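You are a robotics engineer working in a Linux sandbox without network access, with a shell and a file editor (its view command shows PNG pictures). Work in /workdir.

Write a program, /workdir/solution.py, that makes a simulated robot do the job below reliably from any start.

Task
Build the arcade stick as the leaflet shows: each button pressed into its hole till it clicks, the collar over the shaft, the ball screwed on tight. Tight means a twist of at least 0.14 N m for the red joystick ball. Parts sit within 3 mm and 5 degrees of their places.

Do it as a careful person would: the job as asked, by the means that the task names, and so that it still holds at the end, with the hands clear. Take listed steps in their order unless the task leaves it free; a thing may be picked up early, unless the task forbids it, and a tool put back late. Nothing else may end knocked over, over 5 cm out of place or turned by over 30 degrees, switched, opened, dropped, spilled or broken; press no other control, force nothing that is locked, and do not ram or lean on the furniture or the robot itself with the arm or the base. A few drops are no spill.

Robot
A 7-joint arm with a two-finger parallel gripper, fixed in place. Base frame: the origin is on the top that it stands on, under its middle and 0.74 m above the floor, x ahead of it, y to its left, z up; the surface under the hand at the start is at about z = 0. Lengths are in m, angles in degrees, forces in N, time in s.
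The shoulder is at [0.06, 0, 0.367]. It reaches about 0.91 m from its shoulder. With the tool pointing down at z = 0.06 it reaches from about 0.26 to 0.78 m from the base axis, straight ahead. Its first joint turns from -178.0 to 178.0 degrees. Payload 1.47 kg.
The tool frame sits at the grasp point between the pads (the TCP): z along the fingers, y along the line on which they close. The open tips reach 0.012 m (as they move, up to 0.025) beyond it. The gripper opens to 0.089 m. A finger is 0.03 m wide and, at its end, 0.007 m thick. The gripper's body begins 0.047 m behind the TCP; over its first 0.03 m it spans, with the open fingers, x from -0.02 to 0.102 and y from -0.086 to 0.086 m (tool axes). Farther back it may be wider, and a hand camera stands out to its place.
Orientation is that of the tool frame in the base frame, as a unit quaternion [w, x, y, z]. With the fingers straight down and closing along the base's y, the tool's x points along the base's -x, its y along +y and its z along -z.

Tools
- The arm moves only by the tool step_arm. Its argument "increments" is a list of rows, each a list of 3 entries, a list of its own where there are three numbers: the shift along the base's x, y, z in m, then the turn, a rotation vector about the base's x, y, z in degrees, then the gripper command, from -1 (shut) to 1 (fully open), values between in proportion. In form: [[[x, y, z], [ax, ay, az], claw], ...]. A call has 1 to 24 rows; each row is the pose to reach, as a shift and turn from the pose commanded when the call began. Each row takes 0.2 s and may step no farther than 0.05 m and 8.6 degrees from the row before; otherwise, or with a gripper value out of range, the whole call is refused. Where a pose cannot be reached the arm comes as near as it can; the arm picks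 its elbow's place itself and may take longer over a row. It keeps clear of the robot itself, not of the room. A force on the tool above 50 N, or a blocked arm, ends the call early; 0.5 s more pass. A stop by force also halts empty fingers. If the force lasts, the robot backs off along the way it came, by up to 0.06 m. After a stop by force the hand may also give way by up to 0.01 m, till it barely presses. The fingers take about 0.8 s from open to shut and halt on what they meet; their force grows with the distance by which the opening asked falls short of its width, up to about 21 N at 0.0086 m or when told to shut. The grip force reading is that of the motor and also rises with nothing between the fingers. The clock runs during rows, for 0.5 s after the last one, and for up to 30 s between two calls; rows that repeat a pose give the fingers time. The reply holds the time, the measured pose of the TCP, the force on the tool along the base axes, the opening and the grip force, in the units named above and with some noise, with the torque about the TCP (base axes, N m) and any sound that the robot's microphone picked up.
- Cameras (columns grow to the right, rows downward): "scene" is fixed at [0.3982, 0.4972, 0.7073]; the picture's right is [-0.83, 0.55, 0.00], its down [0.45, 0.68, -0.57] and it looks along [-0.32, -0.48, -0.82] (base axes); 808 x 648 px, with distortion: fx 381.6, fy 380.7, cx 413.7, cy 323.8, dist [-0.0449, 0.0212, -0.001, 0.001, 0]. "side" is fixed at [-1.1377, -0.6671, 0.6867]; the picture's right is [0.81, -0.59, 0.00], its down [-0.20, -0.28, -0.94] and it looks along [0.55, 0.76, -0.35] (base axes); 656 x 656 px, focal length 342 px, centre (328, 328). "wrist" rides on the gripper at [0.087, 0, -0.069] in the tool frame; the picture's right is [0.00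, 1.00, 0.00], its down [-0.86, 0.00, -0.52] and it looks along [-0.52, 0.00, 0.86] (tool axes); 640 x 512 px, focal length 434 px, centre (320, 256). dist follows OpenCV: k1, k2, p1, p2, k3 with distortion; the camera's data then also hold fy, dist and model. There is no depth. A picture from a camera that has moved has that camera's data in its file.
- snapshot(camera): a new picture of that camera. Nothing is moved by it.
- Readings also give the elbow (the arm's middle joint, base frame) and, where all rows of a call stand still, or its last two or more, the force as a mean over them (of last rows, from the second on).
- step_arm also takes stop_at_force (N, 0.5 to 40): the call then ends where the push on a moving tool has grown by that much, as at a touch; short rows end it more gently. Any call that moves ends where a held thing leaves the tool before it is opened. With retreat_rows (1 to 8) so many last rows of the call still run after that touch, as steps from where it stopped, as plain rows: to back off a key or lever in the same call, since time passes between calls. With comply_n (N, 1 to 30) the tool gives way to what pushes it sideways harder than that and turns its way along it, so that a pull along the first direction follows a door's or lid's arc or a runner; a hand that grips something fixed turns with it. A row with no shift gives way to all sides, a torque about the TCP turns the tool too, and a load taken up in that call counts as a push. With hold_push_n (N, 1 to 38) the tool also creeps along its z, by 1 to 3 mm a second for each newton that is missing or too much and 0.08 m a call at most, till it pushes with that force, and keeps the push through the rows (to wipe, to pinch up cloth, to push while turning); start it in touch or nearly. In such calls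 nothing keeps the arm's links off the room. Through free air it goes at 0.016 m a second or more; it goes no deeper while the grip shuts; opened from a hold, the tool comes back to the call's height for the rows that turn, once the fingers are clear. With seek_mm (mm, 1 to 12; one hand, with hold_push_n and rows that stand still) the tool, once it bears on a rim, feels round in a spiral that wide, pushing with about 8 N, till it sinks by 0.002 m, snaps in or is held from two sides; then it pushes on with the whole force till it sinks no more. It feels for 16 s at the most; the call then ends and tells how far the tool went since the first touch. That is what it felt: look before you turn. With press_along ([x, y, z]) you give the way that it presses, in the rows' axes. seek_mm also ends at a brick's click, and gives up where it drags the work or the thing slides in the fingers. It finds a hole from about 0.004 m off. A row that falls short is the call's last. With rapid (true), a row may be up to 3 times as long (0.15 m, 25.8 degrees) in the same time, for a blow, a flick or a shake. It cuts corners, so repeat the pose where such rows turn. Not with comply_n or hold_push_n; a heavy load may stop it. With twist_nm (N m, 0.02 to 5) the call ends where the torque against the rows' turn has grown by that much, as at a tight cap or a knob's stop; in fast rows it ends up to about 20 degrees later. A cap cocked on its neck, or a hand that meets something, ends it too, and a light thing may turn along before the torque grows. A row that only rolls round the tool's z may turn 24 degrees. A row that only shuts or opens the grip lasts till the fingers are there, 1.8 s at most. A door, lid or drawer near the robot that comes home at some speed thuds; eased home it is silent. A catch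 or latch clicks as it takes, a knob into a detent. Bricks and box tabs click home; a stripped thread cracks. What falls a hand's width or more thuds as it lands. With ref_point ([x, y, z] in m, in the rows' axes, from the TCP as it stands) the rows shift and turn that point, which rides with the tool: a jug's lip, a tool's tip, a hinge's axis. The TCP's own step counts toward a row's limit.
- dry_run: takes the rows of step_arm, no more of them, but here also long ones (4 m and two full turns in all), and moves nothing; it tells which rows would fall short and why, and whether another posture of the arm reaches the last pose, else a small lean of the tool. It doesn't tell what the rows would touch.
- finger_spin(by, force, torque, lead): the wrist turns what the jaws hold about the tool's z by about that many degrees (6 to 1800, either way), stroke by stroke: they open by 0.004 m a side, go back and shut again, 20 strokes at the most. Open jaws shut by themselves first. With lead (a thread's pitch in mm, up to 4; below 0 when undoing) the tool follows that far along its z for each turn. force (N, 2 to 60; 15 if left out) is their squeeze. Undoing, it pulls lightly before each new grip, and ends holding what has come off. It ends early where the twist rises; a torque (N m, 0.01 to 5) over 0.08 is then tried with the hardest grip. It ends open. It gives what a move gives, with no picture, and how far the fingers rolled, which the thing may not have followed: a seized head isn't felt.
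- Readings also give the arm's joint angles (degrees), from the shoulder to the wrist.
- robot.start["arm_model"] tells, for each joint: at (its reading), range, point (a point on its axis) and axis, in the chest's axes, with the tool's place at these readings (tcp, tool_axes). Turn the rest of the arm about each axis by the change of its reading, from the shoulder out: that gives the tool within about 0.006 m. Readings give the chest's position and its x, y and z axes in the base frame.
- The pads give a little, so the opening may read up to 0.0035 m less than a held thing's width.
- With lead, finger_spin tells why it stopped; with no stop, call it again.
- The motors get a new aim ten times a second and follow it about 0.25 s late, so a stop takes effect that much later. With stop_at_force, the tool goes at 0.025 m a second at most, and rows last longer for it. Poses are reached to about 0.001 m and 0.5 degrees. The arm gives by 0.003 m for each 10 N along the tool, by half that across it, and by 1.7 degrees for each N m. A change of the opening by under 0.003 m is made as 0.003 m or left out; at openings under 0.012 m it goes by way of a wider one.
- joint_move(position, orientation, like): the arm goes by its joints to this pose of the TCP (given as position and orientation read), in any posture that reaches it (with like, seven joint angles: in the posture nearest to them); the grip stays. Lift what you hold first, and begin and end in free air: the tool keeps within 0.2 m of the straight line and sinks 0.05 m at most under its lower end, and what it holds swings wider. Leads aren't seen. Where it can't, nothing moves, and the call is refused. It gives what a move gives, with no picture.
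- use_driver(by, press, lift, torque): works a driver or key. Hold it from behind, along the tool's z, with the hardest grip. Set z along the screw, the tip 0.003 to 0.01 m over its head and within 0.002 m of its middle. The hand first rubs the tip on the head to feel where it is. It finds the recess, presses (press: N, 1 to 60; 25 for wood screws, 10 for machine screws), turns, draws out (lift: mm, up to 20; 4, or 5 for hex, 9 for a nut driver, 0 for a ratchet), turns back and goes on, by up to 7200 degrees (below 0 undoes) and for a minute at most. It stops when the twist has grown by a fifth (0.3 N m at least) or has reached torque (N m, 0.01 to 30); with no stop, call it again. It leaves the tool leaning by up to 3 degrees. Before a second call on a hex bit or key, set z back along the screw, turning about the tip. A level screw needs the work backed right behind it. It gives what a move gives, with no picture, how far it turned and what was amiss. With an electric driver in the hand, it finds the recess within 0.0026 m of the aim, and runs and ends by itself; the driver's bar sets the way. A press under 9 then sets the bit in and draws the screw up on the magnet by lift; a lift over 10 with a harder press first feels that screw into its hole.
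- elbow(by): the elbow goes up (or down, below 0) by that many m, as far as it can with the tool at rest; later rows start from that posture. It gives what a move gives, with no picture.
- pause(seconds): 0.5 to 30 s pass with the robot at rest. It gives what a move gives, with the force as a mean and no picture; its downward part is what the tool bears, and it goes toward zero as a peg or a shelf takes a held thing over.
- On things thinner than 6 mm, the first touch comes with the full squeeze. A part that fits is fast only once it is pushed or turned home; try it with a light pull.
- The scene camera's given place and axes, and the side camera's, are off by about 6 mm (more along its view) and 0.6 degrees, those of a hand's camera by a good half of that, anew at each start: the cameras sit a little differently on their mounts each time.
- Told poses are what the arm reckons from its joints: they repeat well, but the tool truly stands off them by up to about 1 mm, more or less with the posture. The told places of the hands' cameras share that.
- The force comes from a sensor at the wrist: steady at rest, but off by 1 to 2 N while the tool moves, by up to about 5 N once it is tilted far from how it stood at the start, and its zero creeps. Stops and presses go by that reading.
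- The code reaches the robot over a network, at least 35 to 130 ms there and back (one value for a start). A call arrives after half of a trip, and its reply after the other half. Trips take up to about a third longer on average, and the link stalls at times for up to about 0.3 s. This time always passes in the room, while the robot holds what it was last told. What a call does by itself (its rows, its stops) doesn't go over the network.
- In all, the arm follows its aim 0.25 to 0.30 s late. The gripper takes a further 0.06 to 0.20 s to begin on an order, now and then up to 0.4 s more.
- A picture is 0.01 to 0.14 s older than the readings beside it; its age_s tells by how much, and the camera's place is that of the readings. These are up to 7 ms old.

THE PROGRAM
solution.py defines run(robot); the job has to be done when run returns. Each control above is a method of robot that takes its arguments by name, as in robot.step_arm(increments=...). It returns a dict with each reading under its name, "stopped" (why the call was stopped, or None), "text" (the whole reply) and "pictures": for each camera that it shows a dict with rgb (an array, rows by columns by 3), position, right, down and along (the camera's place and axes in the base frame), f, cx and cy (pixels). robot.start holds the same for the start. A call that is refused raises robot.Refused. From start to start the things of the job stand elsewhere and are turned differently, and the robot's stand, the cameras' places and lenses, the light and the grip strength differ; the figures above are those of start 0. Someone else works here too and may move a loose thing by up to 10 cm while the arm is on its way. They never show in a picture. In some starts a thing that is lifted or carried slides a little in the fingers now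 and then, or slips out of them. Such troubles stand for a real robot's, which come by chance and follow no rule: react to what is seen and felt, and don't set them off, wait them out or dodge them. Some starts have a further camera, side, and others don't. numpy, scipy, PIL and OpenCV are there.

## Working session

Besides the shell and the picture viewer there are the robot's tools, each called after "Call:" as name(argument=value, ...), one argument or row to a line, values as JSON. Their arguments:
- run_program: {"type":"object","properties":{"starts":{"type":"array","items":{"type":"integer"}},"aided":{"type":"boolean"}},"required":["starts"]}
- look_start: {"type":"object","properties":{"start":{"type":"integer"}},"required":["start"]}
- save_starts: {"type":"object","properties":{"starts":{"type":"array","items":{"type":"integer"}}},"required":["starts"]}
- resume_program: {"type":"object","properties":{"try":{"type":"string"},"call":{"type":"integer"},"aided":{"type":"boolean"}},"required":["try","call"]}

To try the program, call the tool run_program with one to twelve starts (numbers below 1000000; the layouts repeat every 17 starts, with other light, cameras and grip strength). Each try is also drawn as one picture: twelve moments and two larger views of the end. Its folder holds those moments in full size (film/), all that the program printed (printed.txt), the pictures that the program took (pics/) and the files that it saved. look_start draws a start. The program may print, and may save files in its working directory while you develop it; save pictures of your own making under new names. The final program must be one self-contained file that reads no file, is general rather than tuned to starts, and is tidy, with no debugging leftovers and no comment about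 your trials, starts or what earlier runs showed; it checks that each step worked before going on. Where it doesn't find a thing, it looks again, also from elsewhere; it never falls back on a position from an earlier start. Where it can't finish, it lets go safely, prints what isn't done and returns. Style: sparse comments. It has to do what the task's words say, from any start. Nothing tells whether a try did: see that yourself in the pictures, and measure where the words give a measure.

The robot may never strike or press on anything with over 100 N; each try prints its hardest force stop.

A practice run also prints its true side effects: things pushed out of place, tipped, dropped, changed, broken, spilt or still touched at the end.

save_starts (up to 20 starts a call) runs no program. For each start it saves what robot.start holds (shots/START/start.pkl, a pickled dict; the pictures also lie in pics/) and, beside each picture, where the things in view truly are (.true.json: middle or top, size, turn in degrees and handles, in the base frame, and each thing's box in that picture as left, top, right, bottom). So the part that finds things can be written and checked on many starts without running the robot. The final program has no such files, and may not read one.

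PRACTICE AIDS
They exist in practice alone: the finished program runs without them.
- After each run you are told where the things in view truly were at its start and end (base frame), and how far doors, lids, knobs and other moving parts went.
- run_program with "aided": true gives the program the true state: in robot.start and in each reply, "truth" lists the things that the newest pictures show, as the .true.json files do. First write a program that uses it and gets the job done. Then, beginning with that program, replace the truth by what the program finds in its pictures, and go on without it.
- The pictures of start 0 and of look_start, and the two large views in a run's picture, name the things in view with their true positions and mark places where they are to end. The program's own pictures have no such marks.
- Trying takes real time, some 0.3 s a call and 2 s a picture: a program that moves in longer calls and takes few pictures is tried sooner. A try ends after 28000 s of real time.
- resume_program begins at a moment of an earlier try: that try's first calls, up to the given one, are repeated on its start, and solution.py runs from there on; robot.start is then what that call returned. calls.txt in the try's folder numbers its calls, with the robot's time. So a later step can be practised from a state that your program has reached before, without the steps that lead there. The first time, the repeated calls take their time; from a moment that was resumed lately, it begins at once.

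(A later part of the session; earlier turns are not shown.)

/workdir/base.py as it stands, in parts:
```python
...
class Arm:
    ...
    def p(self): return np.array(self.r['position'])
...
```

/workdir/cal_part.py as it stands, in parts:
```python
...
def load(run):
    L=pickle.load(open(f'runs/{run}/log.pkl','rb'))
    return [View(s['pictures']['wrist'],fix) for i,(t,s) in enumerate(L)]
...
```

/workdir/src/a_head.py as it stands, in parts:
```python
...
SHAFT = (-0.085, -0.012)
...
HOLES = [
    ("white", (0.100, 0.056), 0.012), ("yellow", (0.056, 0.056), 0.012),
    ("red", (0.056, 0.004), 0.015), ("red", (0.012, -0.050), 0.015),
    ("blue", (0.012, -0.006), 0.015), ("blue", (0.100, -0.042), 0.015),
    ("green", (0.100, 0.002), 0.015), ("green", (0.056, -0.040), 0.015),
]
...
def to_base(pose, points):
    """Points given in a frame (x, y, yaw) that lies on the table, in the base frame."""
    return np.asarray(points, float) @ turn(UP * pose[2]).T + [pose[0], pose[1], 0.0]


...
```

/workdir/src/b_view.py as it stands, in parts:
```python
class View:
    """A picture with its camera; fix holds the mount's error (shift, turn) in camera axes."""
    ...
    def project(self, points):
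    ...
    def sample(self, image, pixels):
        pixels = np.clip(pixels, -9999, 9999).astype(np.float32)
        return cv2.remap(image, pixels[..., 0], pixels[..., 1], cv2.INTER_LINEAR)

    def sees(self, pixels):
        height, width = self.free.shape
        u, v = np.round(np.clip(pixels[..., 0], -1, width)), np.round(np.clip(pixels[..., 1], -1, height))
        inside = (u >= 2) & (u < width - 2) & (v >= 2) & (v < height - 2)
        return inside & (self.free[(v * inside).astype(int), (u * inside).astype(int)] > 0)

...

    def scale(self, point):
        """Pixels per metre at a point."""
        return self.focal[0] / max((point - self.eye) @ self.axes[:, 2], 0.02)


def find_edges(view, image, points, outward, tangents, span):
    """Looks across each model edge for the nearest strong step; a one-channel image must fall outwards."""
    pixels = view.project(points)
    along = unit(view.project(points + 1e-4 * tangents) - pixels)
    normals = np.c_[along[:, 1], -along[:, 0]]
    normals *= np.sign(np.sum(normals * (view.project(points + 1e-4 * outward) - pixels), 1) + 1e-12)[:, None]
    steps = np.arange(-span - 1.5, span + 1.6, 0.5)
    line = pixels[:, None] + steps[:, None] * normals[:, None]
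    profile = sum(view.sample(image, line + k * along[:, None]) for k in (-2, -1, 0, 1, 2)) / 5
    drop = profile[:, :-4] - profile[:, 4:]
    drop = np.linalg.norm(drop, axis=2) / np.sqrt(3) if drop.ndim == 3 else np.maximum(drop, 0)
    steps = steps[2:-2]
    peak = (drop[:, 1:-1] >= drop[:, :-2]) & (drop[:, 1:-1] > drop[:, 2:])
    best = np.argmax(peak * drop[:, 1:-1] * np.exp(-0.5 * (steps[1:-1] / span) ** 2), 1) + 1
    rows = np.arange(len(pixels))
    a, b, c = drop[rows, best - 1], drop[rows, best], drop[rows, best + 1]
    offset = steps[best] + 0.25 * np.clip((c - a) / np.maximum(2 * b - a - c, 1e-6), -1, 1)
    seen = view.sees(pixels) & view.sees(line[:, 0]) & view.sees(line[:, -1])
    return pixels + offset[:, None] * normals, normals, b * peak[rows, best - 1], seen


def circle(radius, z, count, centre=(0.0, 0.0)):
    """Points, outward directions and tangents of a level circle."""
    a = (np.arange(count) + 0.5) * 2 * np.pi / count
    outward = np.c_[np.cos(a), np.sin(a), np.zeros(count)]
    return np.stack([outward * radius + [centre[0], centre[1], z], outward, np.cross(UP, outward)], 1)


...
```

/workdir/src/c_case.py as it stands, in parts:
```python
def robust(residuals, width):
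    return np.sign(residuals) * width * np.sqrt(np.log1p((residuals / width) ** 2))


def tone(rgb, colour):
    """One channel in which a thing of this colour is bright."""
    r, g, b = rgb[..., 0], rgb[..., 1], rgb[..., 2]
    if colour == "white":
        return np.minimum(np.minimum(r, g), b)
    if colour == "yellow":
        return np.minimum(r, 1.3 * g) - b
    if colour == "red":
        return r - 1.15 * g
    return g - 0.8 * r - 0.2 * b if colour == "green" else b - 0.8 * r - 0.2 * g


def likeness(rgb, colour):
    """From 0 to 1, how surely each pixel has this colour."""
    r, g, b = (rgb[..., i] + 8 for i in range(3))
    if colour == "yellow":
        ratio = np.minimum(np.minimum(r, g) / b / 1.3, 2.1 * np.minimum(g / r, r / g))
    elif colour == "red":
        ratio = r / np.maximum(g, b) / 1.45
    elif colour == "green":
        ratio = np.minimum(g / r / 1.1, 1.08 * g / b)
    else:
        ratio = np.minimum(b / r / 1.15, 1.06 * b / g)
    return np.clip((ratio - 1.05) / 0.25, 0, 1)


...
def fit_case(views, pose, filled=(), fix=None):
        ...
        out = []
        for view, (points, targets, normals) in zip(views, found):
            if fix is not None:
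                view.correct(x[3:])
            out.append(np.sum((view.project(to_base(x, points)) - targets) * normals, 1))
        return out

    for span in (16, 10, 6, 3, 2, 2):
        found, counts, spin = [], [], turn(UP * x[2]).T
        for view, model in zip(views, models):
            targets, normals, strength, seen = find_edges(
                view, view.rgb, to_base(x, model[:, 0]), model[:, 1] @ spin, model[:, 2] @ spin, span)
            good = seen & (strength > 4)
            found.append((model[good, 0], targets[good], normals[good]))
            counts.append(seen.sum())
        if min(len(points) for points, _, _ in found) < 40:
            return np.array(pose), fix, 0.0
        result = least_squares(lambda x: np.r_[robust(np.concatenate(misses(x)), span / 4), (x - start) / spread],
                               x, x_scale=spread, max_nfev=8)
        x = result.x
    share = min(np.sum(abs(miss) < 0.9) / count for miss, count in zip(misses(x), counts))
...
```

View /workdir/v/m1.jpg

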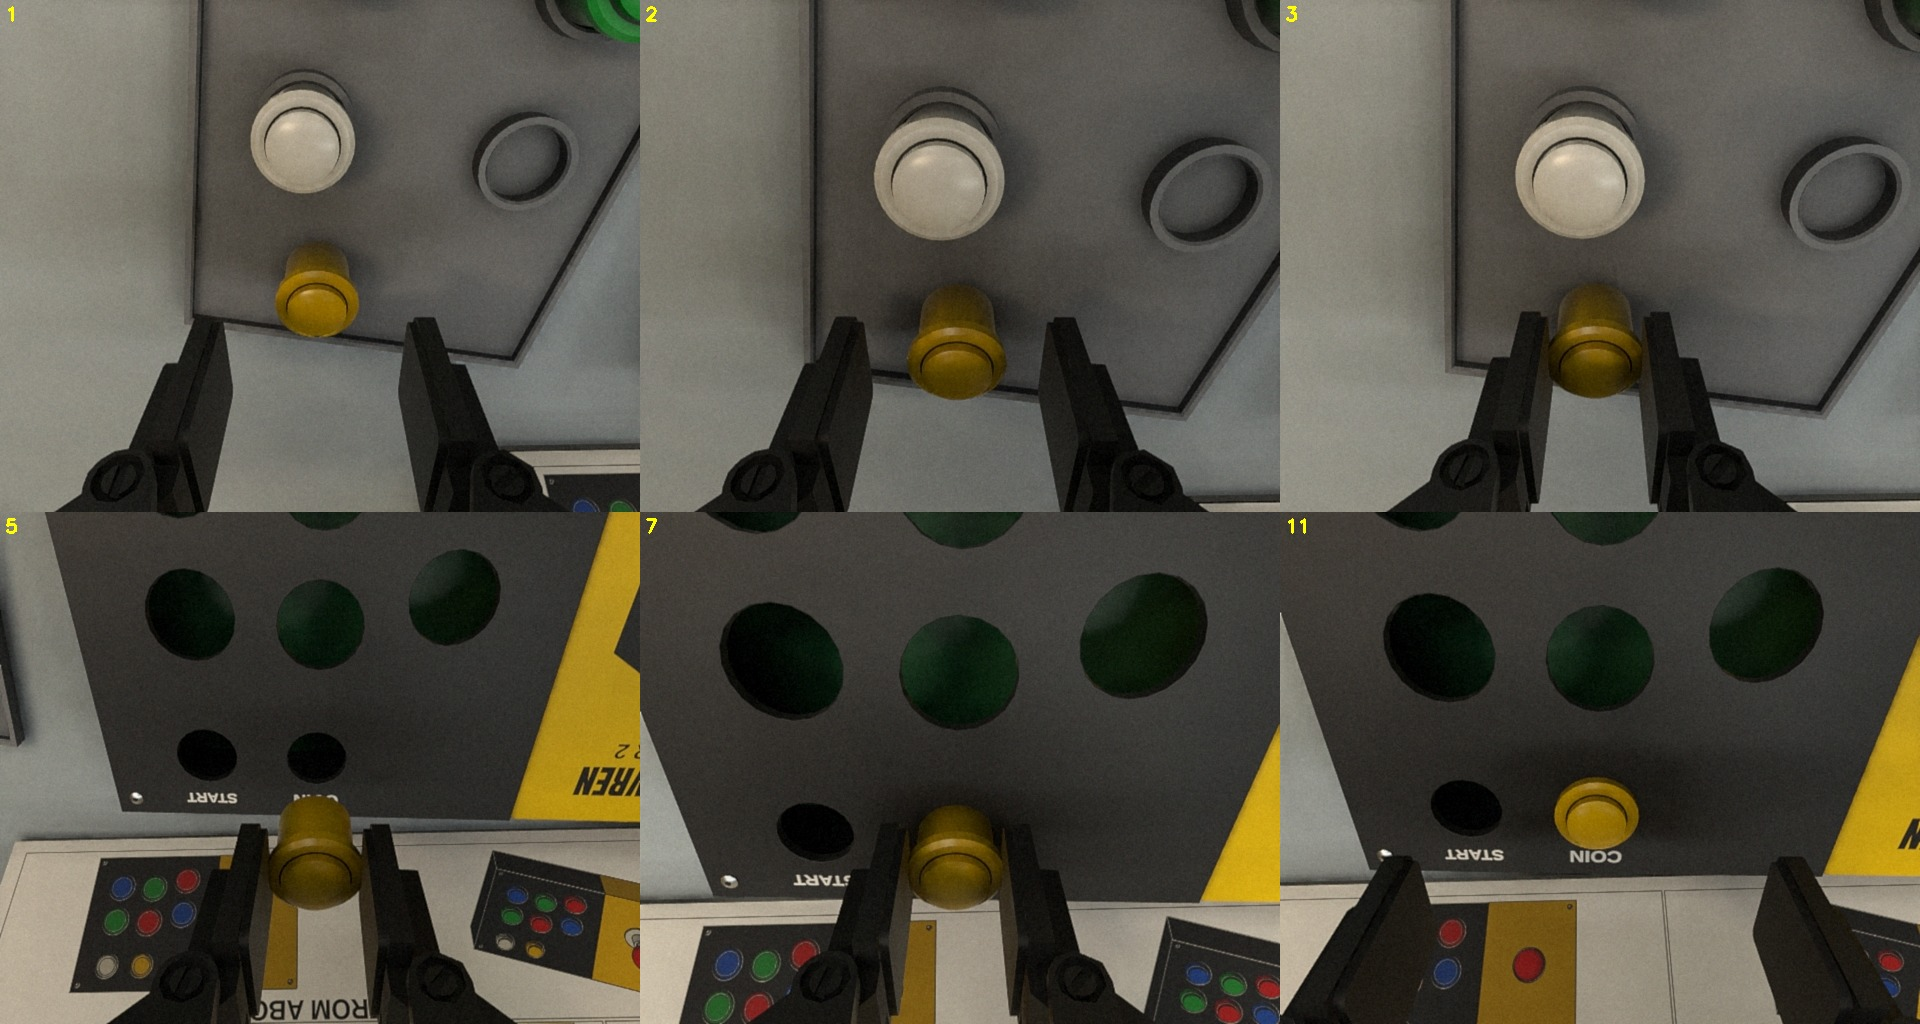

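View /workdir/v/m2.jpg

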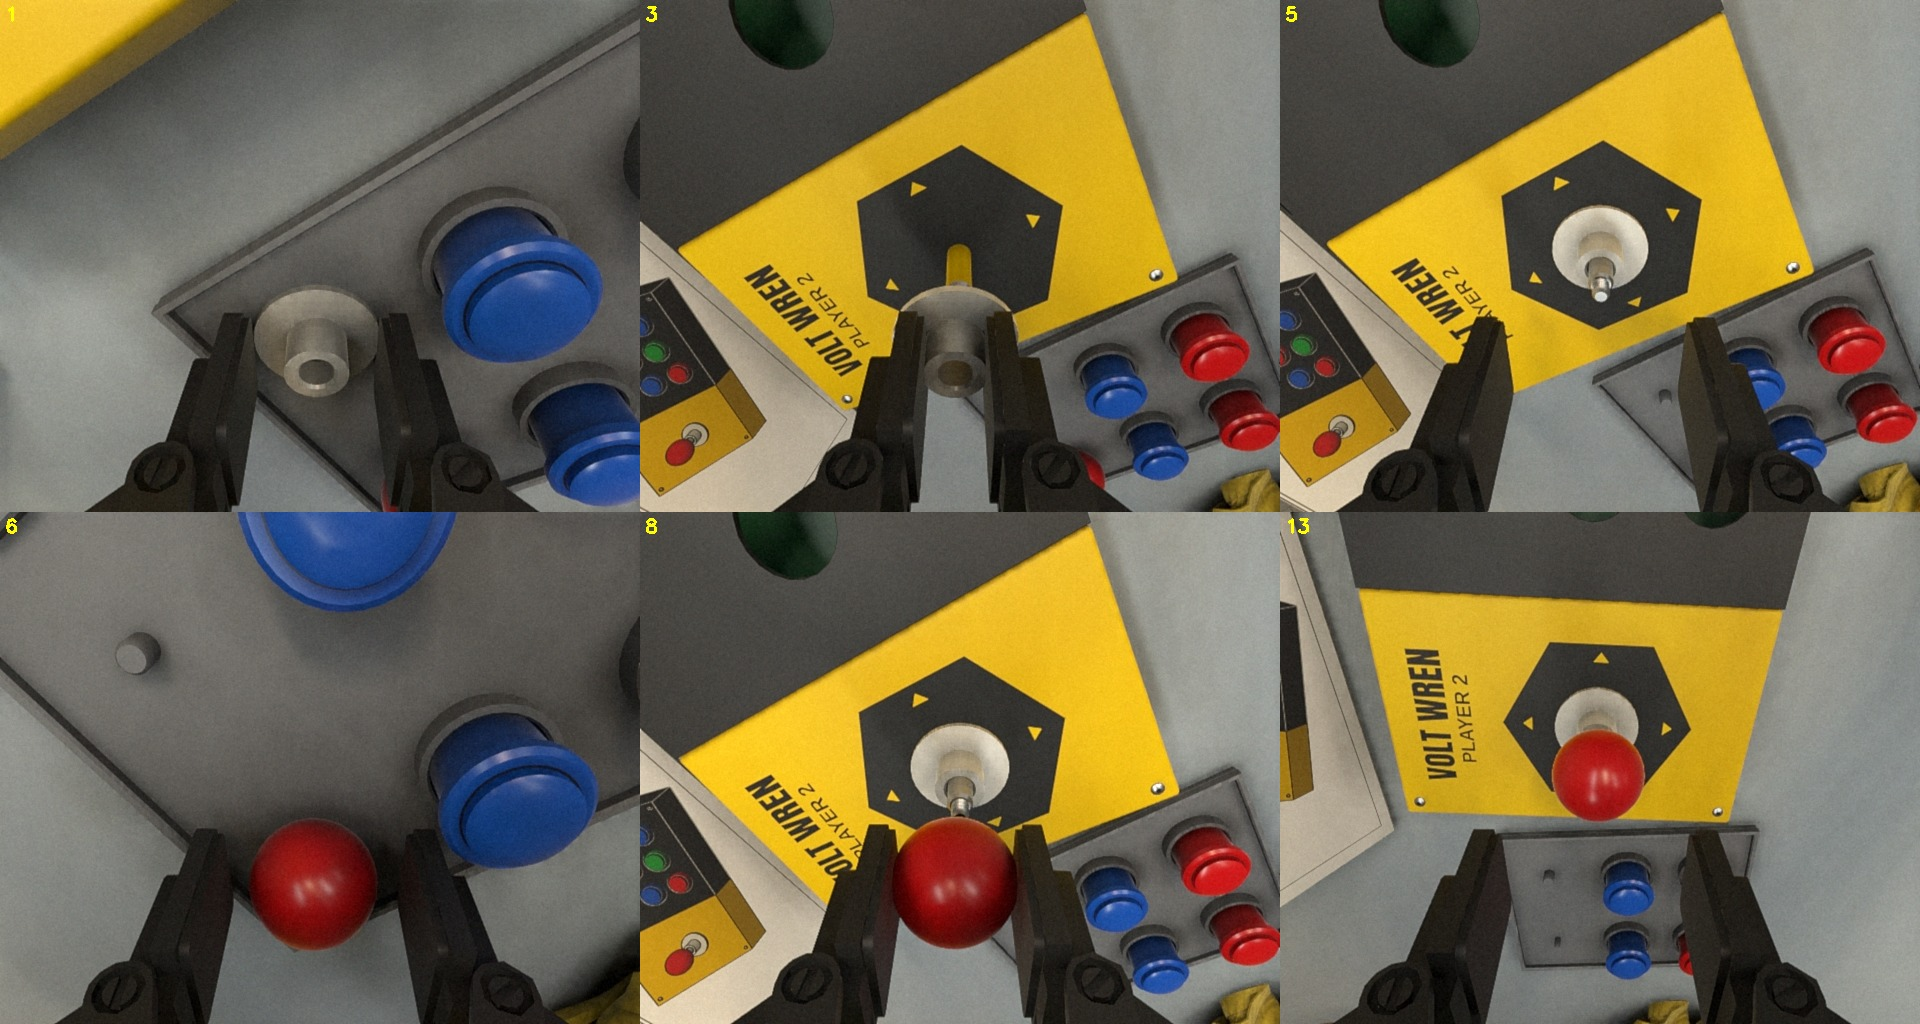

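```bash
cd /workdir; python3 - <<'E'
import pickle,json,numpy as np
s=pickle.load(open('shots/0/start.pkl','rb'))
print(s['arm_model']['range'], s.keys())
print(open('shots/0/pics/000_scene.true.json').read()[:1500])
import glob
exec(open('src/a_head.py').read())
for k in range(17):
    T={}
    for f in sorted(glob.glob(f'shots/{k}/pics/*.true.json')):
        d=json.load(open(f)); d=d if isinstance(d,list) else d.get('things',d)
        for t in d: T[(t['name'],tuple(np.round(t['centre'],3)))]=t
    c=[t for t in T.values() if 'case' in t['name']][0]
    pose=[*c['centre'][:2],np.radians(c['yaw'])]
    H=to_base(pose,[[*h[1],0] for h in HOLES]+[[*SHAFT,0]])
    r=lambda p: int(1000*np.hypot(p[0]-0.06,p[1]))
    print(k,'az',int(np.degrees(np.arctan2(pose[1],pose[0]-.06))),'yaw',c['yaw'],'holes',[r(h) for h in H],' '.join(f"{n.split()[1][:3]}{r(p)}" for (n,p),t in sorted(T.items()) if 'snap' in n or 'collar' in n or 'ball' in n))
E
cat runs/007_start9/calls.txt | tail -5; ls -la runs/007_start9 | head
```

```text
[[-175.0, 175.0], [-116.0, 118.0], [-175.0, 175.0], [-3.0, 181.0], [-175.0, 175.0], [-95.0, 178.0], [-175.0, 175.0]] dict_keys(['stopped', 'text', 'time', 'position', 'orientation', 'ft_force', 'wrist_torque', 'grip_width', 'finger_force', 'joint angles', 'elbow', 'chest position', 'chest axes', 'pictures', 'arm_model'])
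{"time_s": 0.0, "things": [{"name": "arcade stick case", "centre": [0.327, -0.028, 0.041], "size": [0.28, 0.17, 0.082], "yaw": -133.0, "tilt": 0, "foot_top_z": [0.0, 0.082], "box": [248, 269, 365, 394]}, {"name": "white dust collar", "centre": [0.547, 0.088, 0.013], "size": [0.038, 0.038, 0.016], "yaw": -135.0, "tilt": 0, "foot_top_z": [0.005, 0.021], "box": [227, 416, 247, 435]}, {"name": "red joystick ball", "centre": [0.598, 0.138, 0.022], "size": [0.035, 0.035, 0.034], "yaw": -135.0, "tilt": 0, "foot_top_z": [0.005, 0.039], "box": [205, 449, 226, 470]}, {"name": "large red snap-in button", "centre": [0.52, 0.216, 0.02], "size": [0.034, 0.034, 0.031], "yaw": -135.0, "tilt": 0, "foot_top_z": [0.005, 0.036], "box": [261, 462, 283, 483]}, {"name": "large blue snap-in button", "centre": [0.508, 0.126, 0.02], "size": [0.034, 0.034, 0.031], "yaw": -135.0, "tilt": 0, "foot_top_z": [0.005, 0.036], "box": [249, 418, 270, 438]}, {"name": "large green snap-in button", "centre": [0.137, -0.165, 0.02], "size": [0.034, 0.034, 0.031], "yaw": -122.0, "tilt": 0, "foot_top_z": [0.005, 0.036], "box": [351, 250, 365, 264]}, {"name": "large red snap-in button", "centre": [0.47, 0.165, 0.02], "size": [0.034, 0.034, 0.031], "yaw": -135.0, "tilt": 0, "foot_top_z": [0.005, 0.036], "box": [277, 424, 298, 444]}, {"name": "large blue snap-in button", "centre": [0.559, 0.177, 0.02], "size": [0.034, 0.034, 0.031], "yaw": -135.0, "tilt": 0, "foot_top_z": [0.005, 0.036], "box": [232, 455, 255, 477]}, {"n
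0 az -5 yaw -133.0 holes [277, 290, 242, 222, 256, 183, 224, 203, 319] blu465 blu529 gre228 gre182 red441 red508 joy555 whi288 yel229 dus494
1 az -42 yaw -130.0 holes [396, 386, 335, 275, 318, 304, 345, 292, 319] blu365 blu414 gre364 gre316 red325 red380 joy454 whi405 yel405 dus410
2 az 0 yaw -103.0 holes [260, 255, 203, 153, 196, 165, 207, 159, 230] blu362 blu416 gre347 gre292 red325 red385 joy451 whi382 yel415 dus402
3 az 41 yaw -85.0 holes [320, 335, 288, 267, 302, 227, 269, 249, 363] blu518 blu582 gre222 gre211 red493 red559 joy608 whi303 yel329 dus548
4 az 43 yaw -105.0 holes [270, 299, 264, 273, 294, 201, 229, 239, 377] blu602 blu538 gre211 gre240 red579 red513 joy627 whi288 yel310 dus566
5 az -36 yaw -128.0 holes [315, 305, 254, 195, 239, 224, 264, 211, 251] blu378 blu430 gre300 gre433 red339 red397 joy468 whi387 yel347 dus420
6 az 41 yaw -83.0 holes [283, 294, 246, 221, 257, 188, 230, 206, 316] blu438 blu503 gre172 gre222 red416 red484 joy527 whi287 yel242 dus465
7 az 9 yaw -95.0 holes [295, 293, 241, 194, 236, 199, 242, 197, 269] blu424 blu365 gre299 gre245 red398 red335 joy456 whi326 yel287 dus402
8 az 46 yaw -109.0 holes [266, 299, 269, 288, 304, 209, 231, 250, 392] blu576 blu511 gre173 gre161 red556 red488 joy601 whi277 yel270 dus539
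9 az 37 yaw -91.0 holes [373, 391, 345, 329, 362, 284, 323, 309, 425] blu583 blu522 gre216 gre220 red558 red493 joy613 whi270 yel323 dus555
10 az -28 yaw -137.0 holes [353, 356, 305, 263, 305, 255, 299, 261, 341] blu456 blu518 gre282 gre244 red430 red495 joy546 whi381 yel324 dus487
11 az -39 yaw 168.0 holes [429, 463, 434, 449, 468, 373, 396, 413, 553] blu670 blu734 gre268 gre295 red645 red712 joy759 whi328 yel380 dus698
12 az -19 yaw -139.0 holes [341, 351, 302, 273, 311, 245, 288, 261, 362] blu444 blu502 gre277 gre251 red412 red474 joy535 whi357 yel305 dus481
13 az -28 yaw -134.0 holes [335, 336, 284, 238, 281, 238, 282, 240, 313] blu382 blu442 gre338 gre278 red352 red416 joy472 whi295 yel238 dus417
14 az 24 yaw -96.0 holes [289, 297, 248, 218, 256, 192, 235, 206, 310] blu448 blu509 gre271 gre246 red419 red483 joy539 whi343 yel300 dus482
15 az -36 yaw -155.0 holes [265, 271, 221, 189, 228, 168, 211, 179, 281] blu378 blu430 gre352 gre300 red339 red397 joy468 whi393 yel343 dus420
16 az 2 yaw -149.0 holes [335, 367, 336, 350, 368, 274, 299, 314, 454] blu578 blu641 gre223 gre228 red553 red620 joy667 whi321 yel333 dus605
61 215.3 s step_arm
62 216.3 s step_arm
63 217.1 s step_arm
64 217.9 s step_arm
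65 217.9 s snapshot
total 14964
drwxr-xr-x 4 agent agent     4096 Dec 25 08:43 .
drwxr-xr-x 8 agent agent     4096 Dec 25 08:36 ..
-rw-r--r-- 1 agent agent     1245 Jan  1  1970 calls.txt
drwxr-xr-x 2 agent agent     4096 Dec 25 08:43 film
-rw-r--r-- 1 agent agent  1474750 Jan  1  1970 film.png
-rw-r--r-- 1 agent agent 13805403 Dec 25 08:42 log.pkl
drwxr-xr-x 2 agent agent     4096 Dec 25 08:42 pics
-rw-r--r-- 1 agent agent     4872 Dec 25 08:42 printed.txt
-rw-r--r-- 1 agent agent     4687 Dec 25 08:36 solution.py
```

```bash
cd /workdir; cat > cal_part2.py <<'E'
exec(open('src/a_head.py').read()); exec(open('src/b_view.py').read())
import pickle
np.set_printoptions(precision=2,suppress=True,linewidth=160)
fix=pickle.load(open('cal.pkl','rb'))[28:34]
def load(run):
    L=pickle.load(open(f'runs/{run}/log.pkl','rb'))
    return [View(s['pictures']['wrist'],fix) for i,(t,s) in enumerate(L)]
V=load('003_start9'); W=load('005_start9'); X=load('007_start9')
def crop(v,c,circles,size=64,k=5):
    u=v.project(np.array(c)+[0,0,0.016]); u0=np.round(u-size).astype(int)
    im=cv2.warpAffine((255*(v.rgb/255)**0.6).astype(np.uint8)[:,:,::-1].copy(),np.array([[k,0,-k*u0[0]],[0,k,-k*u0[1]]],float),(2*size*k,2*size*k),flags=cv2.INTER_CUBIC)
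    for r,z in circles:
        for p in (v.project(circle(r,z,24)[:,0]+c)-u0)*k: cv2.circle(im,tuple(int(round(a)) for a in p),1,(255,0,255) ,-1)
    return im
ims=[crop(V[11],[0.323,0.4515,0.005],[]),crop(V[9],[0.323,0.4515,0.005],[]),crop(X[3],[0.3745-0.055,0.455,0.005],[],32,10),crop(W[2],[0.322,-0.069,0.005],[]),crop(V[9],[0.378,0.455,0.005],[]),crop(X[1],[0.378,0.455,0.005],[])]
cv2.imwrite('v/m.jpg',np.vstack([np.hstack(ims[:3]),np.hstack(ims[3:])]),[cv2.IMWRITE_JPEG_QUALITY,95])
E
python3 cal_part2.py
```

```text
(no output)
```

View /workdir/v/m.jpg

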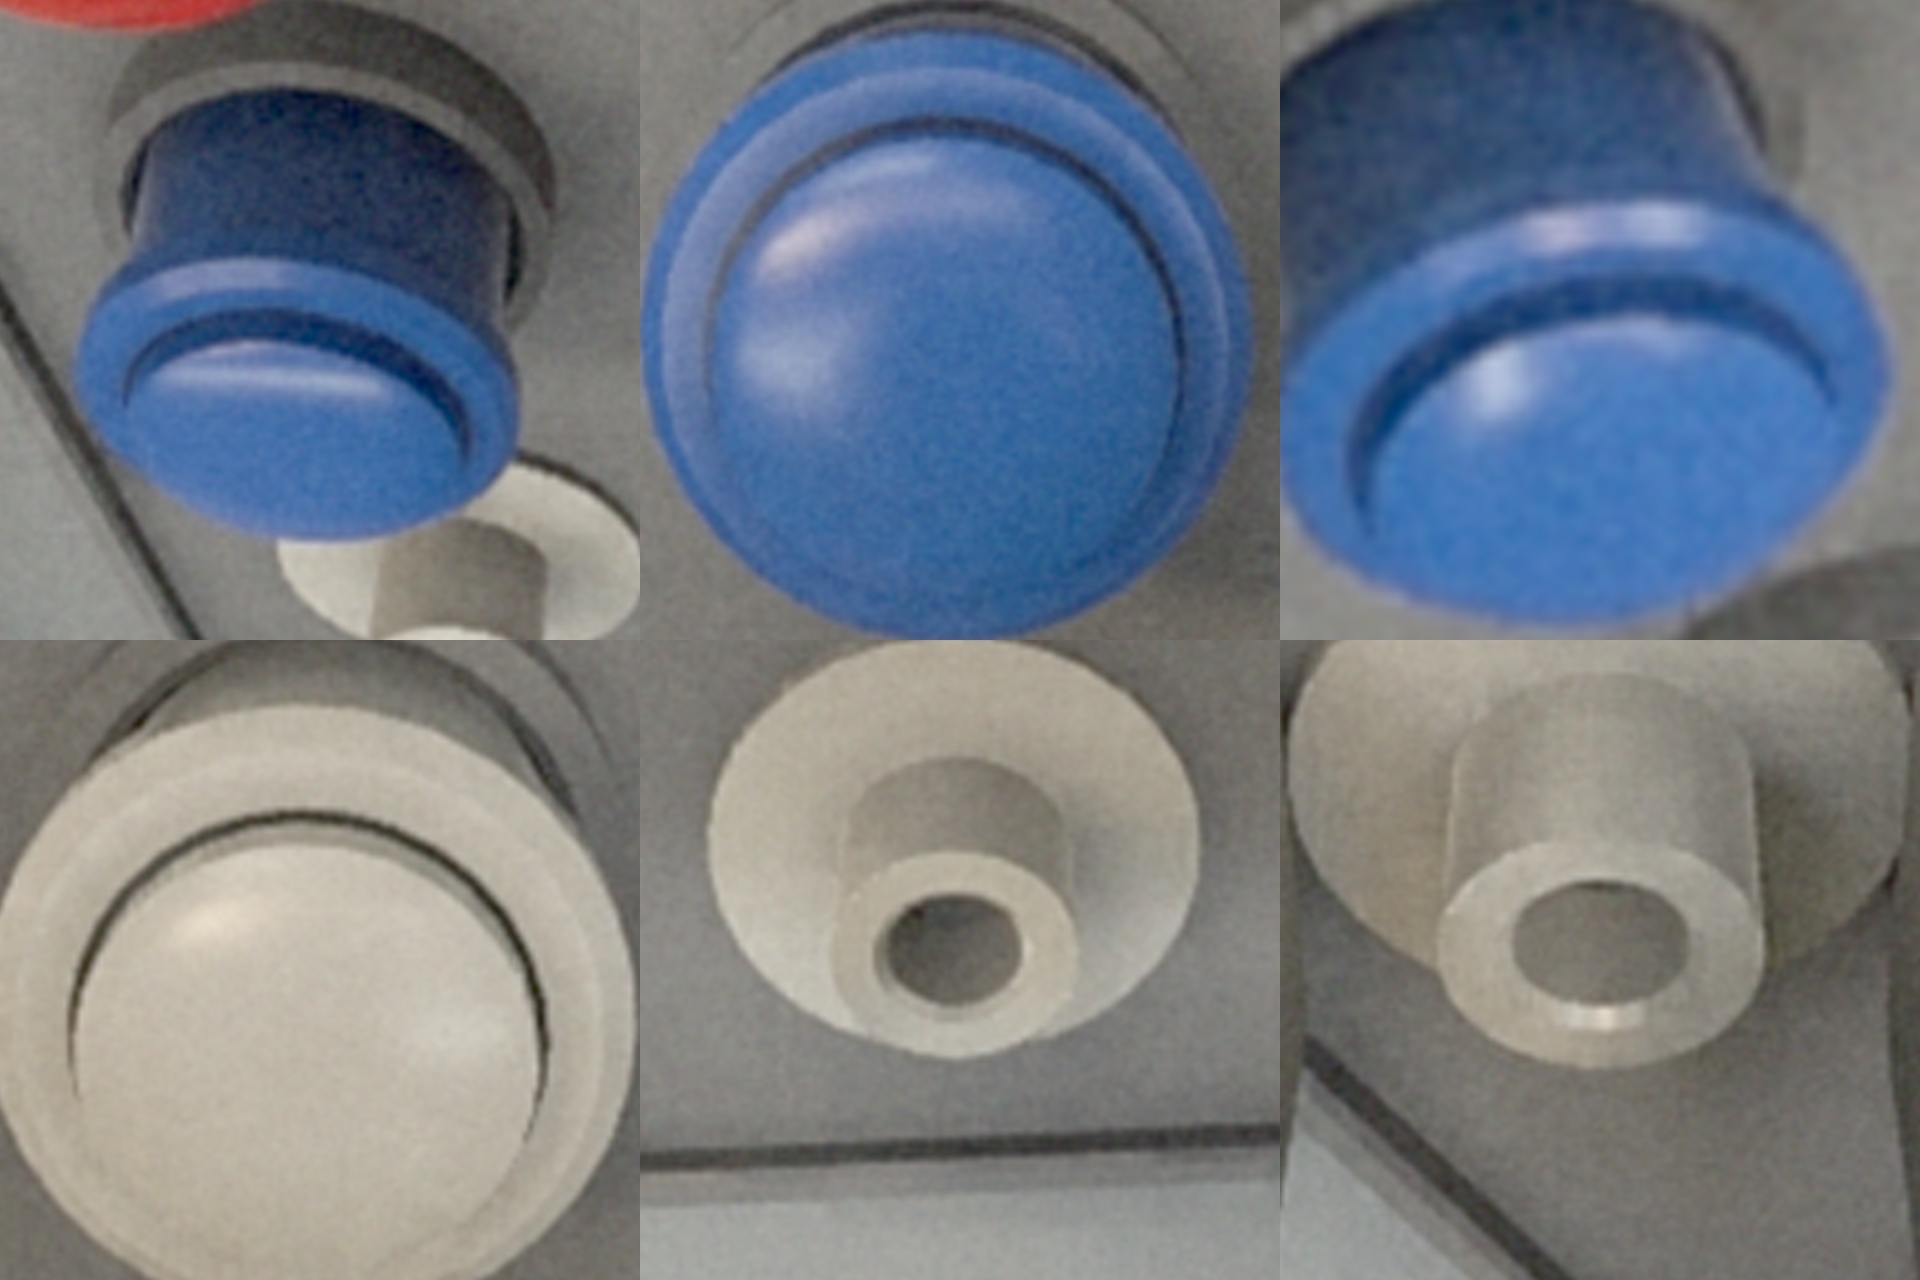

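```bash
cd /workdir; cat > src/a_head.py <<'E'
"""Builds the arcade stick: eight snap-in buttons, the dust collar and the ball top."""
from collections import namedtuple

import cv2
import numpy as np
from scipy.optimize import least_squares
from scipy.spatial.transform import Rotation

UP = np.array([0.0, 0.0, 1.0])
TRAY = 0.005

# Case frame: x from the stick to the buttons, y towards COIN and START.
PANEL = 0.049
CASE_HALF = (0.14, 0.085)
YELLOW_END = -0.03
SHAFT = (-0.085, -0.012)
SHAFT_TOP = 0.082
HEXAGON = 0.0437

# The leaflet's button steps in order: colour, hole, hole radius.
HOLES = [
    ("white", (0.100, 0.056), 0.012), ("yellow", (0.056, 0.056), 0.012),
    ("red", (0.056, 0.004), 0.015), ("red", (0.012, -0.050), 0.015),
    ("blue", (0.012, -0.006), 0.015), ("blue", (0.100, -0.042), 0.015),
    ("green", (0.100, 0.002), 0.015), ("green", (0.056, -0.040), 0.015),
]

# profile: (radius, height) from the foot up; marks: circles (radius, height, side) that darken to that side.
Shape = namedtuple("Shape", "colour radius middle profile marks")
Part = namedtuple("Part", "kind foot axis share")
FLANGE = 0.022


def button_shape(colour, hole):
    body, rim, cap = hole - 0.0003, hole + 0.002, hole - 0.0024
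    profile = [(body, 0), (body, FLANGE), (rim, FLANGE), (rim, 0.0243), (rim - 0.0015, 0.026),
               (cap, 0.026), (cap, 0.029), (0.6 * cap, 0.0304), (0, 0.031)]
    return Shape(colour, rim, 0.017, profile, [(hole - 0.002, 0.026, -1)])


SHAPES = {colour: button_shape(colour, radius) for colour, _, radius in HOLES}
SHAPES["collar"] = Shape("white", 0.019, 0.004, [(0.019, 0), (0.019, 0.002), (0.009, 0.002), (0.009, 0.016)],
                         [(0.0052, 0.016, -1)])
SHAPES["ball"] = Shape("red", 0.0175, 0.0168, [(0.0175 * np.sin(a), 0.0168 - 0.0175 * np.cos(a))
                                               for a in np.linspace(0.28, np.pi, 40)], [])


def unit(v):
    v = np.asarray(v, float)
    return v / np.maximum(np.linalg.norm(v, axis=-1, keepdims=True), 1e-12)


def turn(rotvec):
    return Rotation.from_rotvec(rotvec).as_matrix()


def wrap(angle):
    return (angle + np.pi) % (2 * np.pi) - np.pi


def lean(axis):
    """The shortest turn from upright to an axis, as a rotation vector."""
    return unit(np.cross(UP, axis) + [1e-9, 0, 0]) * np.arccos(np.clip(axis[2], -1, 1))


def to_base(pose, points):
    """Points given in a frame (x, y, yaw) that lies on the table, in the base frame."""
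    return np.asarray(points, float) @ turn(UP * pose[2]).T + [pose[0], pose[1], 0.0]


def to_local(pose, points):
    return (np.asarray(points, float) - [pose[0], pose[1], 0.0]) @ turn(UP * pose[2])


def middle(part):
    return part.foot + SHAPES[part.kind].middle * part.axis
E
python3 - <<'E'
s=open('/workdir/src/b_view.py').read()
old=s[s.index('def find_edges'):s.index('    steps = np.arange(-span')]
new='''def edge_normals(view, edges):
    """Outward normals in the picture of edges given as point, outward direction and tangent."""
    pixels = view.project(edges[:, 0])
    along = unit(view.project(edges[:, 0] + 1e-4 * edges[:, 2]) - pixels)
    normals = np.c_[along[:, 1], -along[:, 0]]
    outward = view.project(edges[:, 0] + 1e-4 * edges[:, 1]) - pixels
    return normals * np.sign(np.sum(normals * outward, 1) + 1e-12)[:, None]


def find_edges(view, image, pixels, normals, span):
    """Looks along each normal for the nearest strong step; a one-channel image must fall outwards."""
    along = np.c_[-normals[:, 1], normals[:, 0]]
'''
s=s.replace(old,new).replace('return pixels + offset[:, None] * normals, normals, b *','return pixels + offset[:, None] * normals, b *')
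open('/workdir/src/b_view.py','w').write(s)
s=open('/workdir/src/c_case.py').read()
old=s[s.index('        found, counts, spin'):s.index('            good = seen')]
new='''        found, counts = [], []
        for view, model in zip(views, models):
            edges = model @ turn(UP * x[2]).T
            edges[:, 0, :2] += x[:2]
            normals = edge_normals(view, edges)
            targets, strength, seen = find_edges(view, view.rgb, view.project(edges[:, 0]), normals, span)
'''
s=s.replace(old,new)
open('/workdir/src/c_case.py','w').write(s)
E
cat > src/d_part.py <<'E'


def surface(shape, sunk):
    """Points on a part's skin above the height that a ring or the panel hides (part frame)."""
    profile = np.array(shape.profile)
    between = [a + k * (b - a) for a, b in zip(profile, profile[1:]) if b[1] - a[1] > 0.004
               for k in np.linspace(0.1, 0.9, 9)]
    profile = np.array([*profile, *between])
    profile = profile[profile[:, 1] >= sunk]
    around = circle(1.0, 0.0, 90)[:, 0]
    return (profile[:, None, :1] * around + profile[:, None, 1:] * UP).reshape(-1, 3)


def part_edges(view, shape, skin, foot, axes):
    """The outline and marks as this view shows them: points (part frame), normals, which are marks."""
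    pixels = view.project(foot + skin @ axes.T)
    spokes = pixels - (pixels.min(0) + pixels.max(0)) / 2
    sector = np.floor(np.arctan2(spokes[:, 1], spokes[:, 0]) * 30 / np.pi)
    order = np.lexsort((np.linalg.norm(spokes, axis=1), sector))
    rim = order[np.r_[np.diff(sector[order]) > 0, True]]
    along = unit(np.roll(pixels[rim], -1, 0) - np.roll(pixels[rim], 1, 0))
    points, normals = [skin[rim]], [np.c_[along[:, 1], -along[:, 0]]]
    if skin[:, 2].min() > 0:
        whole = skin[rim, 2] > skin[:, 2].min() + 0.001
        points, normals = [points[0][whole]], [normals[0][whole]]
    eye = unit((view.eye - foot) @ axes)
    for radius, height, side in shape.marks if eye[2] > 0.3 else []:
        ring = circle(radius, height, 30)
        ring = ring[ring[:, 1] @ eye > (-0.05 if radius > 0.007 else -1)]
        edges = ring @ axes.T * [[1], [side], [1]]
        edges[:, 0] += foot
        points.append(ring[:, 0])
        normals.append(edge_normals(view, edges))
    marks = np.arange(sum(map(len, points))) >= len(points[0])
    return np.concatenate(points), np.concatenate(normals), marks


def fit_part(view, part, spread, sunk=0.0, reach=0.005):
    """Fits a part to its edges; spread tells how far it may be off across, in height and in tilt.

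    Returns the part with the share of its outline that was met, and the share of its marks."""
    shape = SHAPES[part.kind]
    image, skin, centre = view.tone(shape.colour), surface(shape, sunk), middle(part)
    start, spread = turn(lean(part.axis)), np.array(spread)[[0, 0, 1, 2, 2, 2]]
    x = np.zeros(6)

    def placed(x):
        axes = turn(x[3:]) @ start
        return centre + x[:3] - shape.middle * axes[:, 2], axes

    def misses(x):
        foot, axes = placed(x)
        return np.sum((view.project(foot + points @ axes.T) - targets) * normals, 1)

    for span in np.geomspace(max(reach * view.scale(centre), 3), 2, 4):
        foot, axes = placed(x)
        points, normals, marks = part_edges(view, shape, skin, foot, axes)
        pixels = view.project(foot + points @ axes.T)
        targets, strength, seen = find_edges(view, image, pixels, normals, span)
        inside = view.sample(image, (pixels - 0.003 * view.scale(centre) * normals)[None])[0]
        good = seen & (strength > 3 + 0.06 * np.median(abs(inside)))
        if good.sum() < 12:
            return part._replace(share=0.0), 0.0
        weight = good * np.sqrt(np.minimum(strength / np.median(strength[good]), 1))
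        x = least_squares(lambda x: np.r_[weight * robust(misses(x), span / 3), 0.7 * x / spread],
                          x, x_scale=spread, max_nfev=6).x
    met = good & (abs(misses(x)) < 1.1)
    foot, axes = placed(x)
    share = met[~marks].sum() / max(seen[~marks].sum(), 0.6 * (~marks).sum())
    return Part(part.kind, foot, axes[:, 2], float(share)), float(met[marks].sum() / max(seen[marks].sum(), 6))
E
python3 - <<'E'
s=open('/workdir/src/c_case.py').read()
old=s[s.index('def tone('):s.index('def likeness')]
s=s.replace(old,'')
open('/workdir/src/c_case.py','w').write(s)
s=open('/workdir/src/b_view.py').read()
s=s.replace('''    def scale(self, point):''','''    def tone(self, colour):
        """One channel in which a thing of this colour is bright."""
        if colour == "white":
            return self.rgb.mean(2) - self.rgb.std(2)
        mix = {"yellow": (0.5, 0.6, -1.1), "red": (1, -0.6, -0.5), "green": (-0.7, 1, -0.3), "blue": (-0.7, -0.25, 1)}
        return self.rgb @ np.float32(mix[colour])

    def scale(self, point):''')
open('/workdir/src/b_view.py','w').write(s)
E
cat > dev.py <<'E'
import glob,pickle,json,time,sys
for f in sorted(glob.glob('/workdir/src/[a-y]_*.py')): exec(compile(open(f).read(),f,'exec'))
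np.set_printoptions(precision=2,suppress=True,linewidth=170)
def draw(v,part,sunk=0,size=80,k=4,text=''):
    shape=SHAPES[part.kind]; axes=turn(lean(part.axis))
    size=int(0.027*v.scale(middle(part))); k=480/(2*size)
    u0=v.project(middle(part))-size
    im=cv2.warpAffine((255*(v.rgb/255)**0.6).astype(np.uint8)[:,:,::-1].copy(),np.array([[k,0,-k*u0[0]],[0,k,-k*u0[1]]],float),(480,480),flags=cv2.INTER_CUBIC)
    pts,n,m=part_edges(v,shape,surface(shape,sunk),part.foot,axes)
    px=v.project(part.foot+pts@axes.T); ok=v.sees(px)
    for p,o in zip((px-u0)*k,ok): cv2.circle(im,tuple(int(round(a)) for a in p),2,(255,0,255) if o else (0,255,255),-1)
    cv2.putText(im,text,(4,16),0,0.55,(0,255,255),2)
    return im
def sheet(ims,cols=4,out='/workdir/v/m.jpg'):
    ims=list(ims)
    while len(ims)%cols: ims.append(ims[0]*0)
    cv2.imwrite(out,np.vstack([np.hstack(ims[i:i+cols]) for i in range(0,len(ims),cols)]),[cv2.IMWRITE_JPEG_QUALITY,92])
E
cat > t_part.py <<'E'
exec(open('dev.py').read())
fix=pickle.load(open('cal.pkl','rb'))[28:34]
def load(run):
    L=pickle.load(open(f'runs/{run}/log.pkl','rb'))
    return [View(s['pictures']['wrist'],fix) for i,(t,s) in enumerate(L)]
V=load('003_start9'); W=load('005_start9'); X=load('007_start9')
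ims=[]
for kind,p,vs,sunk in [('blue',[0.323,0.4515,0.005],[V[8],V[9],V[11],X[0],X[1],X[3]],0.008),('white',[0.322,-0.069,0.005],[V[12],V[13],W[1],W[2]],0.008),('yellow',[0.377,-0.065,0.005],[V[12],V[13],W[1],W[2]],0),('collar',[0.378,0.455,0.005],[V[8],V[9],X[0],X[1]],0),('ball',[0.374,0.527,0.005],[V[8],V[9],V[11],X[6]],0)]:
    for j,v in enumerate(vs):
        t=time.time()
        a,ma=fit_part(v,Part(kind,np.array(p)+[0.002,-0.001,0],UP,0),(0.005,1e-5,1e-4),sunk)
        t=time.time()-t
        b,mb=fit_part(v,a,(0.005,0.005,1e-4),sunk)
        c,mc=fit_part(v,a,(0.005,0.005,0.2),sunk)
        print(kind,(a.foot-p)*1000,round(a.share,2),round(ma,2),'|',(b.foot-p)*1000,round(b.share,2),round(mb,2),'|',(c.foot-p)*1000,np.degrees(c.axis[:2]),round(c.share,2),round(mc,2),round(t,3))
        if j in (1,2,3) and len(ims)<12 and not (kind in('ball','white','yellow') and j==1): ims.append(draw(v,a,sunk))
sheet(ims)
E
python3 t_part.py
```

```text
blue [ 0.09 -0.13  0.  ] 1.0 0.0 | [ 0.   -0.08  0.25] 1.0 0.0 | [ 0.13 -0.6  -0.12] [-0.03  1.16] 1.0 0.0 0.068
blue [ 0.15 -0.58  0.  ] 1.0 0.0 | [ 0.06 -0.56  0.27] 1.0 0.0 | [ 1.37 -0.82 -0.14] [-3.42  0.71] 0.85 0.59 0.064
blue [-0.37 -0.43  0.  ] 0.78 0.93 | [-0.83 -0.29  0.35] 0.78 0.93 | [-0.51 -0.59  0.14] [-0.08  0.53] 0.81 0.93 0.064
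blue [-0.46 -0.08  0.  ] 1.0 0.0 | [-0.37 -0.66  0.81] 0.98 0.62 | [-0.66  0.18  0.26] [ 0.71 -1.66] 0.93 0.75 0.065
blue [-0.38 -0.26  0.  ] 0.57 0.62 | [-0.14 -1.17  0.95] 0.75 0.88 | [-0.4  -0.67  0.86] [ 0.54 -0.74] 0.78 0.81 0.064
blue [-0.65 -0.48 -0.  ] 0.92 0.88 | [-0.57  0.31 -0.58] 0.92 0.88 | [-0.63  1.39 -1.17] [ 0.45 -0.69] 0.95 0.81 0.061
white [-0.03 -0.05  0.  ] 1.0 1.0 | [-0.67  0.35  2.33] 1.0 1.0 | [ 0.58 -0.3   1.01] [-2.11  1.02] 0.98 1.0 0.089
white [0.3  0.05 0.  ] 1.0 0.0 | [-0.12  0.12  1.29] 0.91 0.65 | [ 1.31 -0.08  0.82] [-3.36  0.48] 0.82 0.88 0.098
white [ 0.27 -0.1   0.  ] 0.98 0.0 | [-0.19  0.02  1.39] 0.91 0.88 | [ 1.28 -0.1   0.79] [-3.25  0.19] 0.82 0.82 0.1
white [ 0.38 -0.25  0.  ] 0.65 0.18 | [-0.36  0.02  1.61] 0.9 0.94 | [ 0.63 -0.04  1.15] [-2.03  0.07] 0.89 0.88 0.1
yellow [-0.47 -0.25 -0.  ] 0.77 0.75 | [ 0.53 -0.55 -1.84] 0.75 0.44 | [ 2.24 -1.05 -2.62] [-3.77  1.07] 0.8 0.75 0.057
yellow [ 0.14 -0.16 -0.  ] 0.8 0.0 | [ 0.08 -0.16  0.05] 0.77 0.0 | [ 1.08 -0.16 -0.17] [-2.89  0.01] 0.85 0.81 0.059
yellow [ 0.06 -0.3   0.  ] 0.77 0.0 | [-1.15 -0.23  1.23] 0.65 0.88 | [ 1.05 -0.29 -0.2 ] [-2.77  0.04] 0.9 0.81 0.059
yellow [-0.36 -0.31  0.  ] 0.57 0.88 | [-0.8  -0.28  0.47] 0.52 0.94 | [ 1.52 -0.35 -0.42] [-2.63 -0.06] 0.77 0.75 0.063
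collar [ 0.34 -0.09 -0.  ] 1.0 0.6 | [ 1.44 -0.43 -2.19] 1.0 0.67 | [ 2.44 -0.74 -4.09] [-1.84  0.48] 1.0 0.83 0.1
collar [ 0.43 -0.63 -0.  ] 0.8 0.43 | [ 1.42 -0.71 -1.48] 0.92 0.37 | [ 2.72 -0.61 -3.5 ] [-2.76 -0.24] 0.73 0.63 0.097
collar [-0.01  0.22 -0.  ] 0.98 0.07 | [ 0.36  0.79 -1.12] 0.98 0.1 | [ 1.04  1.93 -3.51] [-1.47 -2.26] 0.78 1.0 0.102
collar [-0.06 -0.24  0.  ] 0.82 0.17 | [ 1.54  2.42 -2.28] 0.73 0.13 | [ 2.17  3.97 -3.46] [-2.09 -4.53] 0.52 0.63 0.099
ball [-0.99  0.04 -0.  ] 0.87 0.0 | [ 1.73  0.73 -5.05] 1.0 0.0 | [ 1.35  0.72 -4.77] [ 0.84 -0.11] 1.0 0.0 0.058
ball [-1.05 -0.94 -0.  ] 0.73 0.0 | [ 0.4   0.26 -1.85] 1.0 0.0 | [ 1.33  0.34 -1.56] [-3.8  -0.82] 1.0 0.0 0.061
ball [-2.19 -0.69 -0.  ] 0.67 0.0 | [ 2.24  0.06 -2.28] 0.88 0.0 | [ 2.42  0.37 -1.84] [-2.93 -1.48] 0.85 0.0 0.064
ball [-0.76 -1.29 -0.  ] 0.72 0.0 | [-0.13 -0.45 -0.96] 0.97 0.0 | [-1.85 -0.77 -0.83] [5.86 0.92] 1.0 0.0 0.064
```

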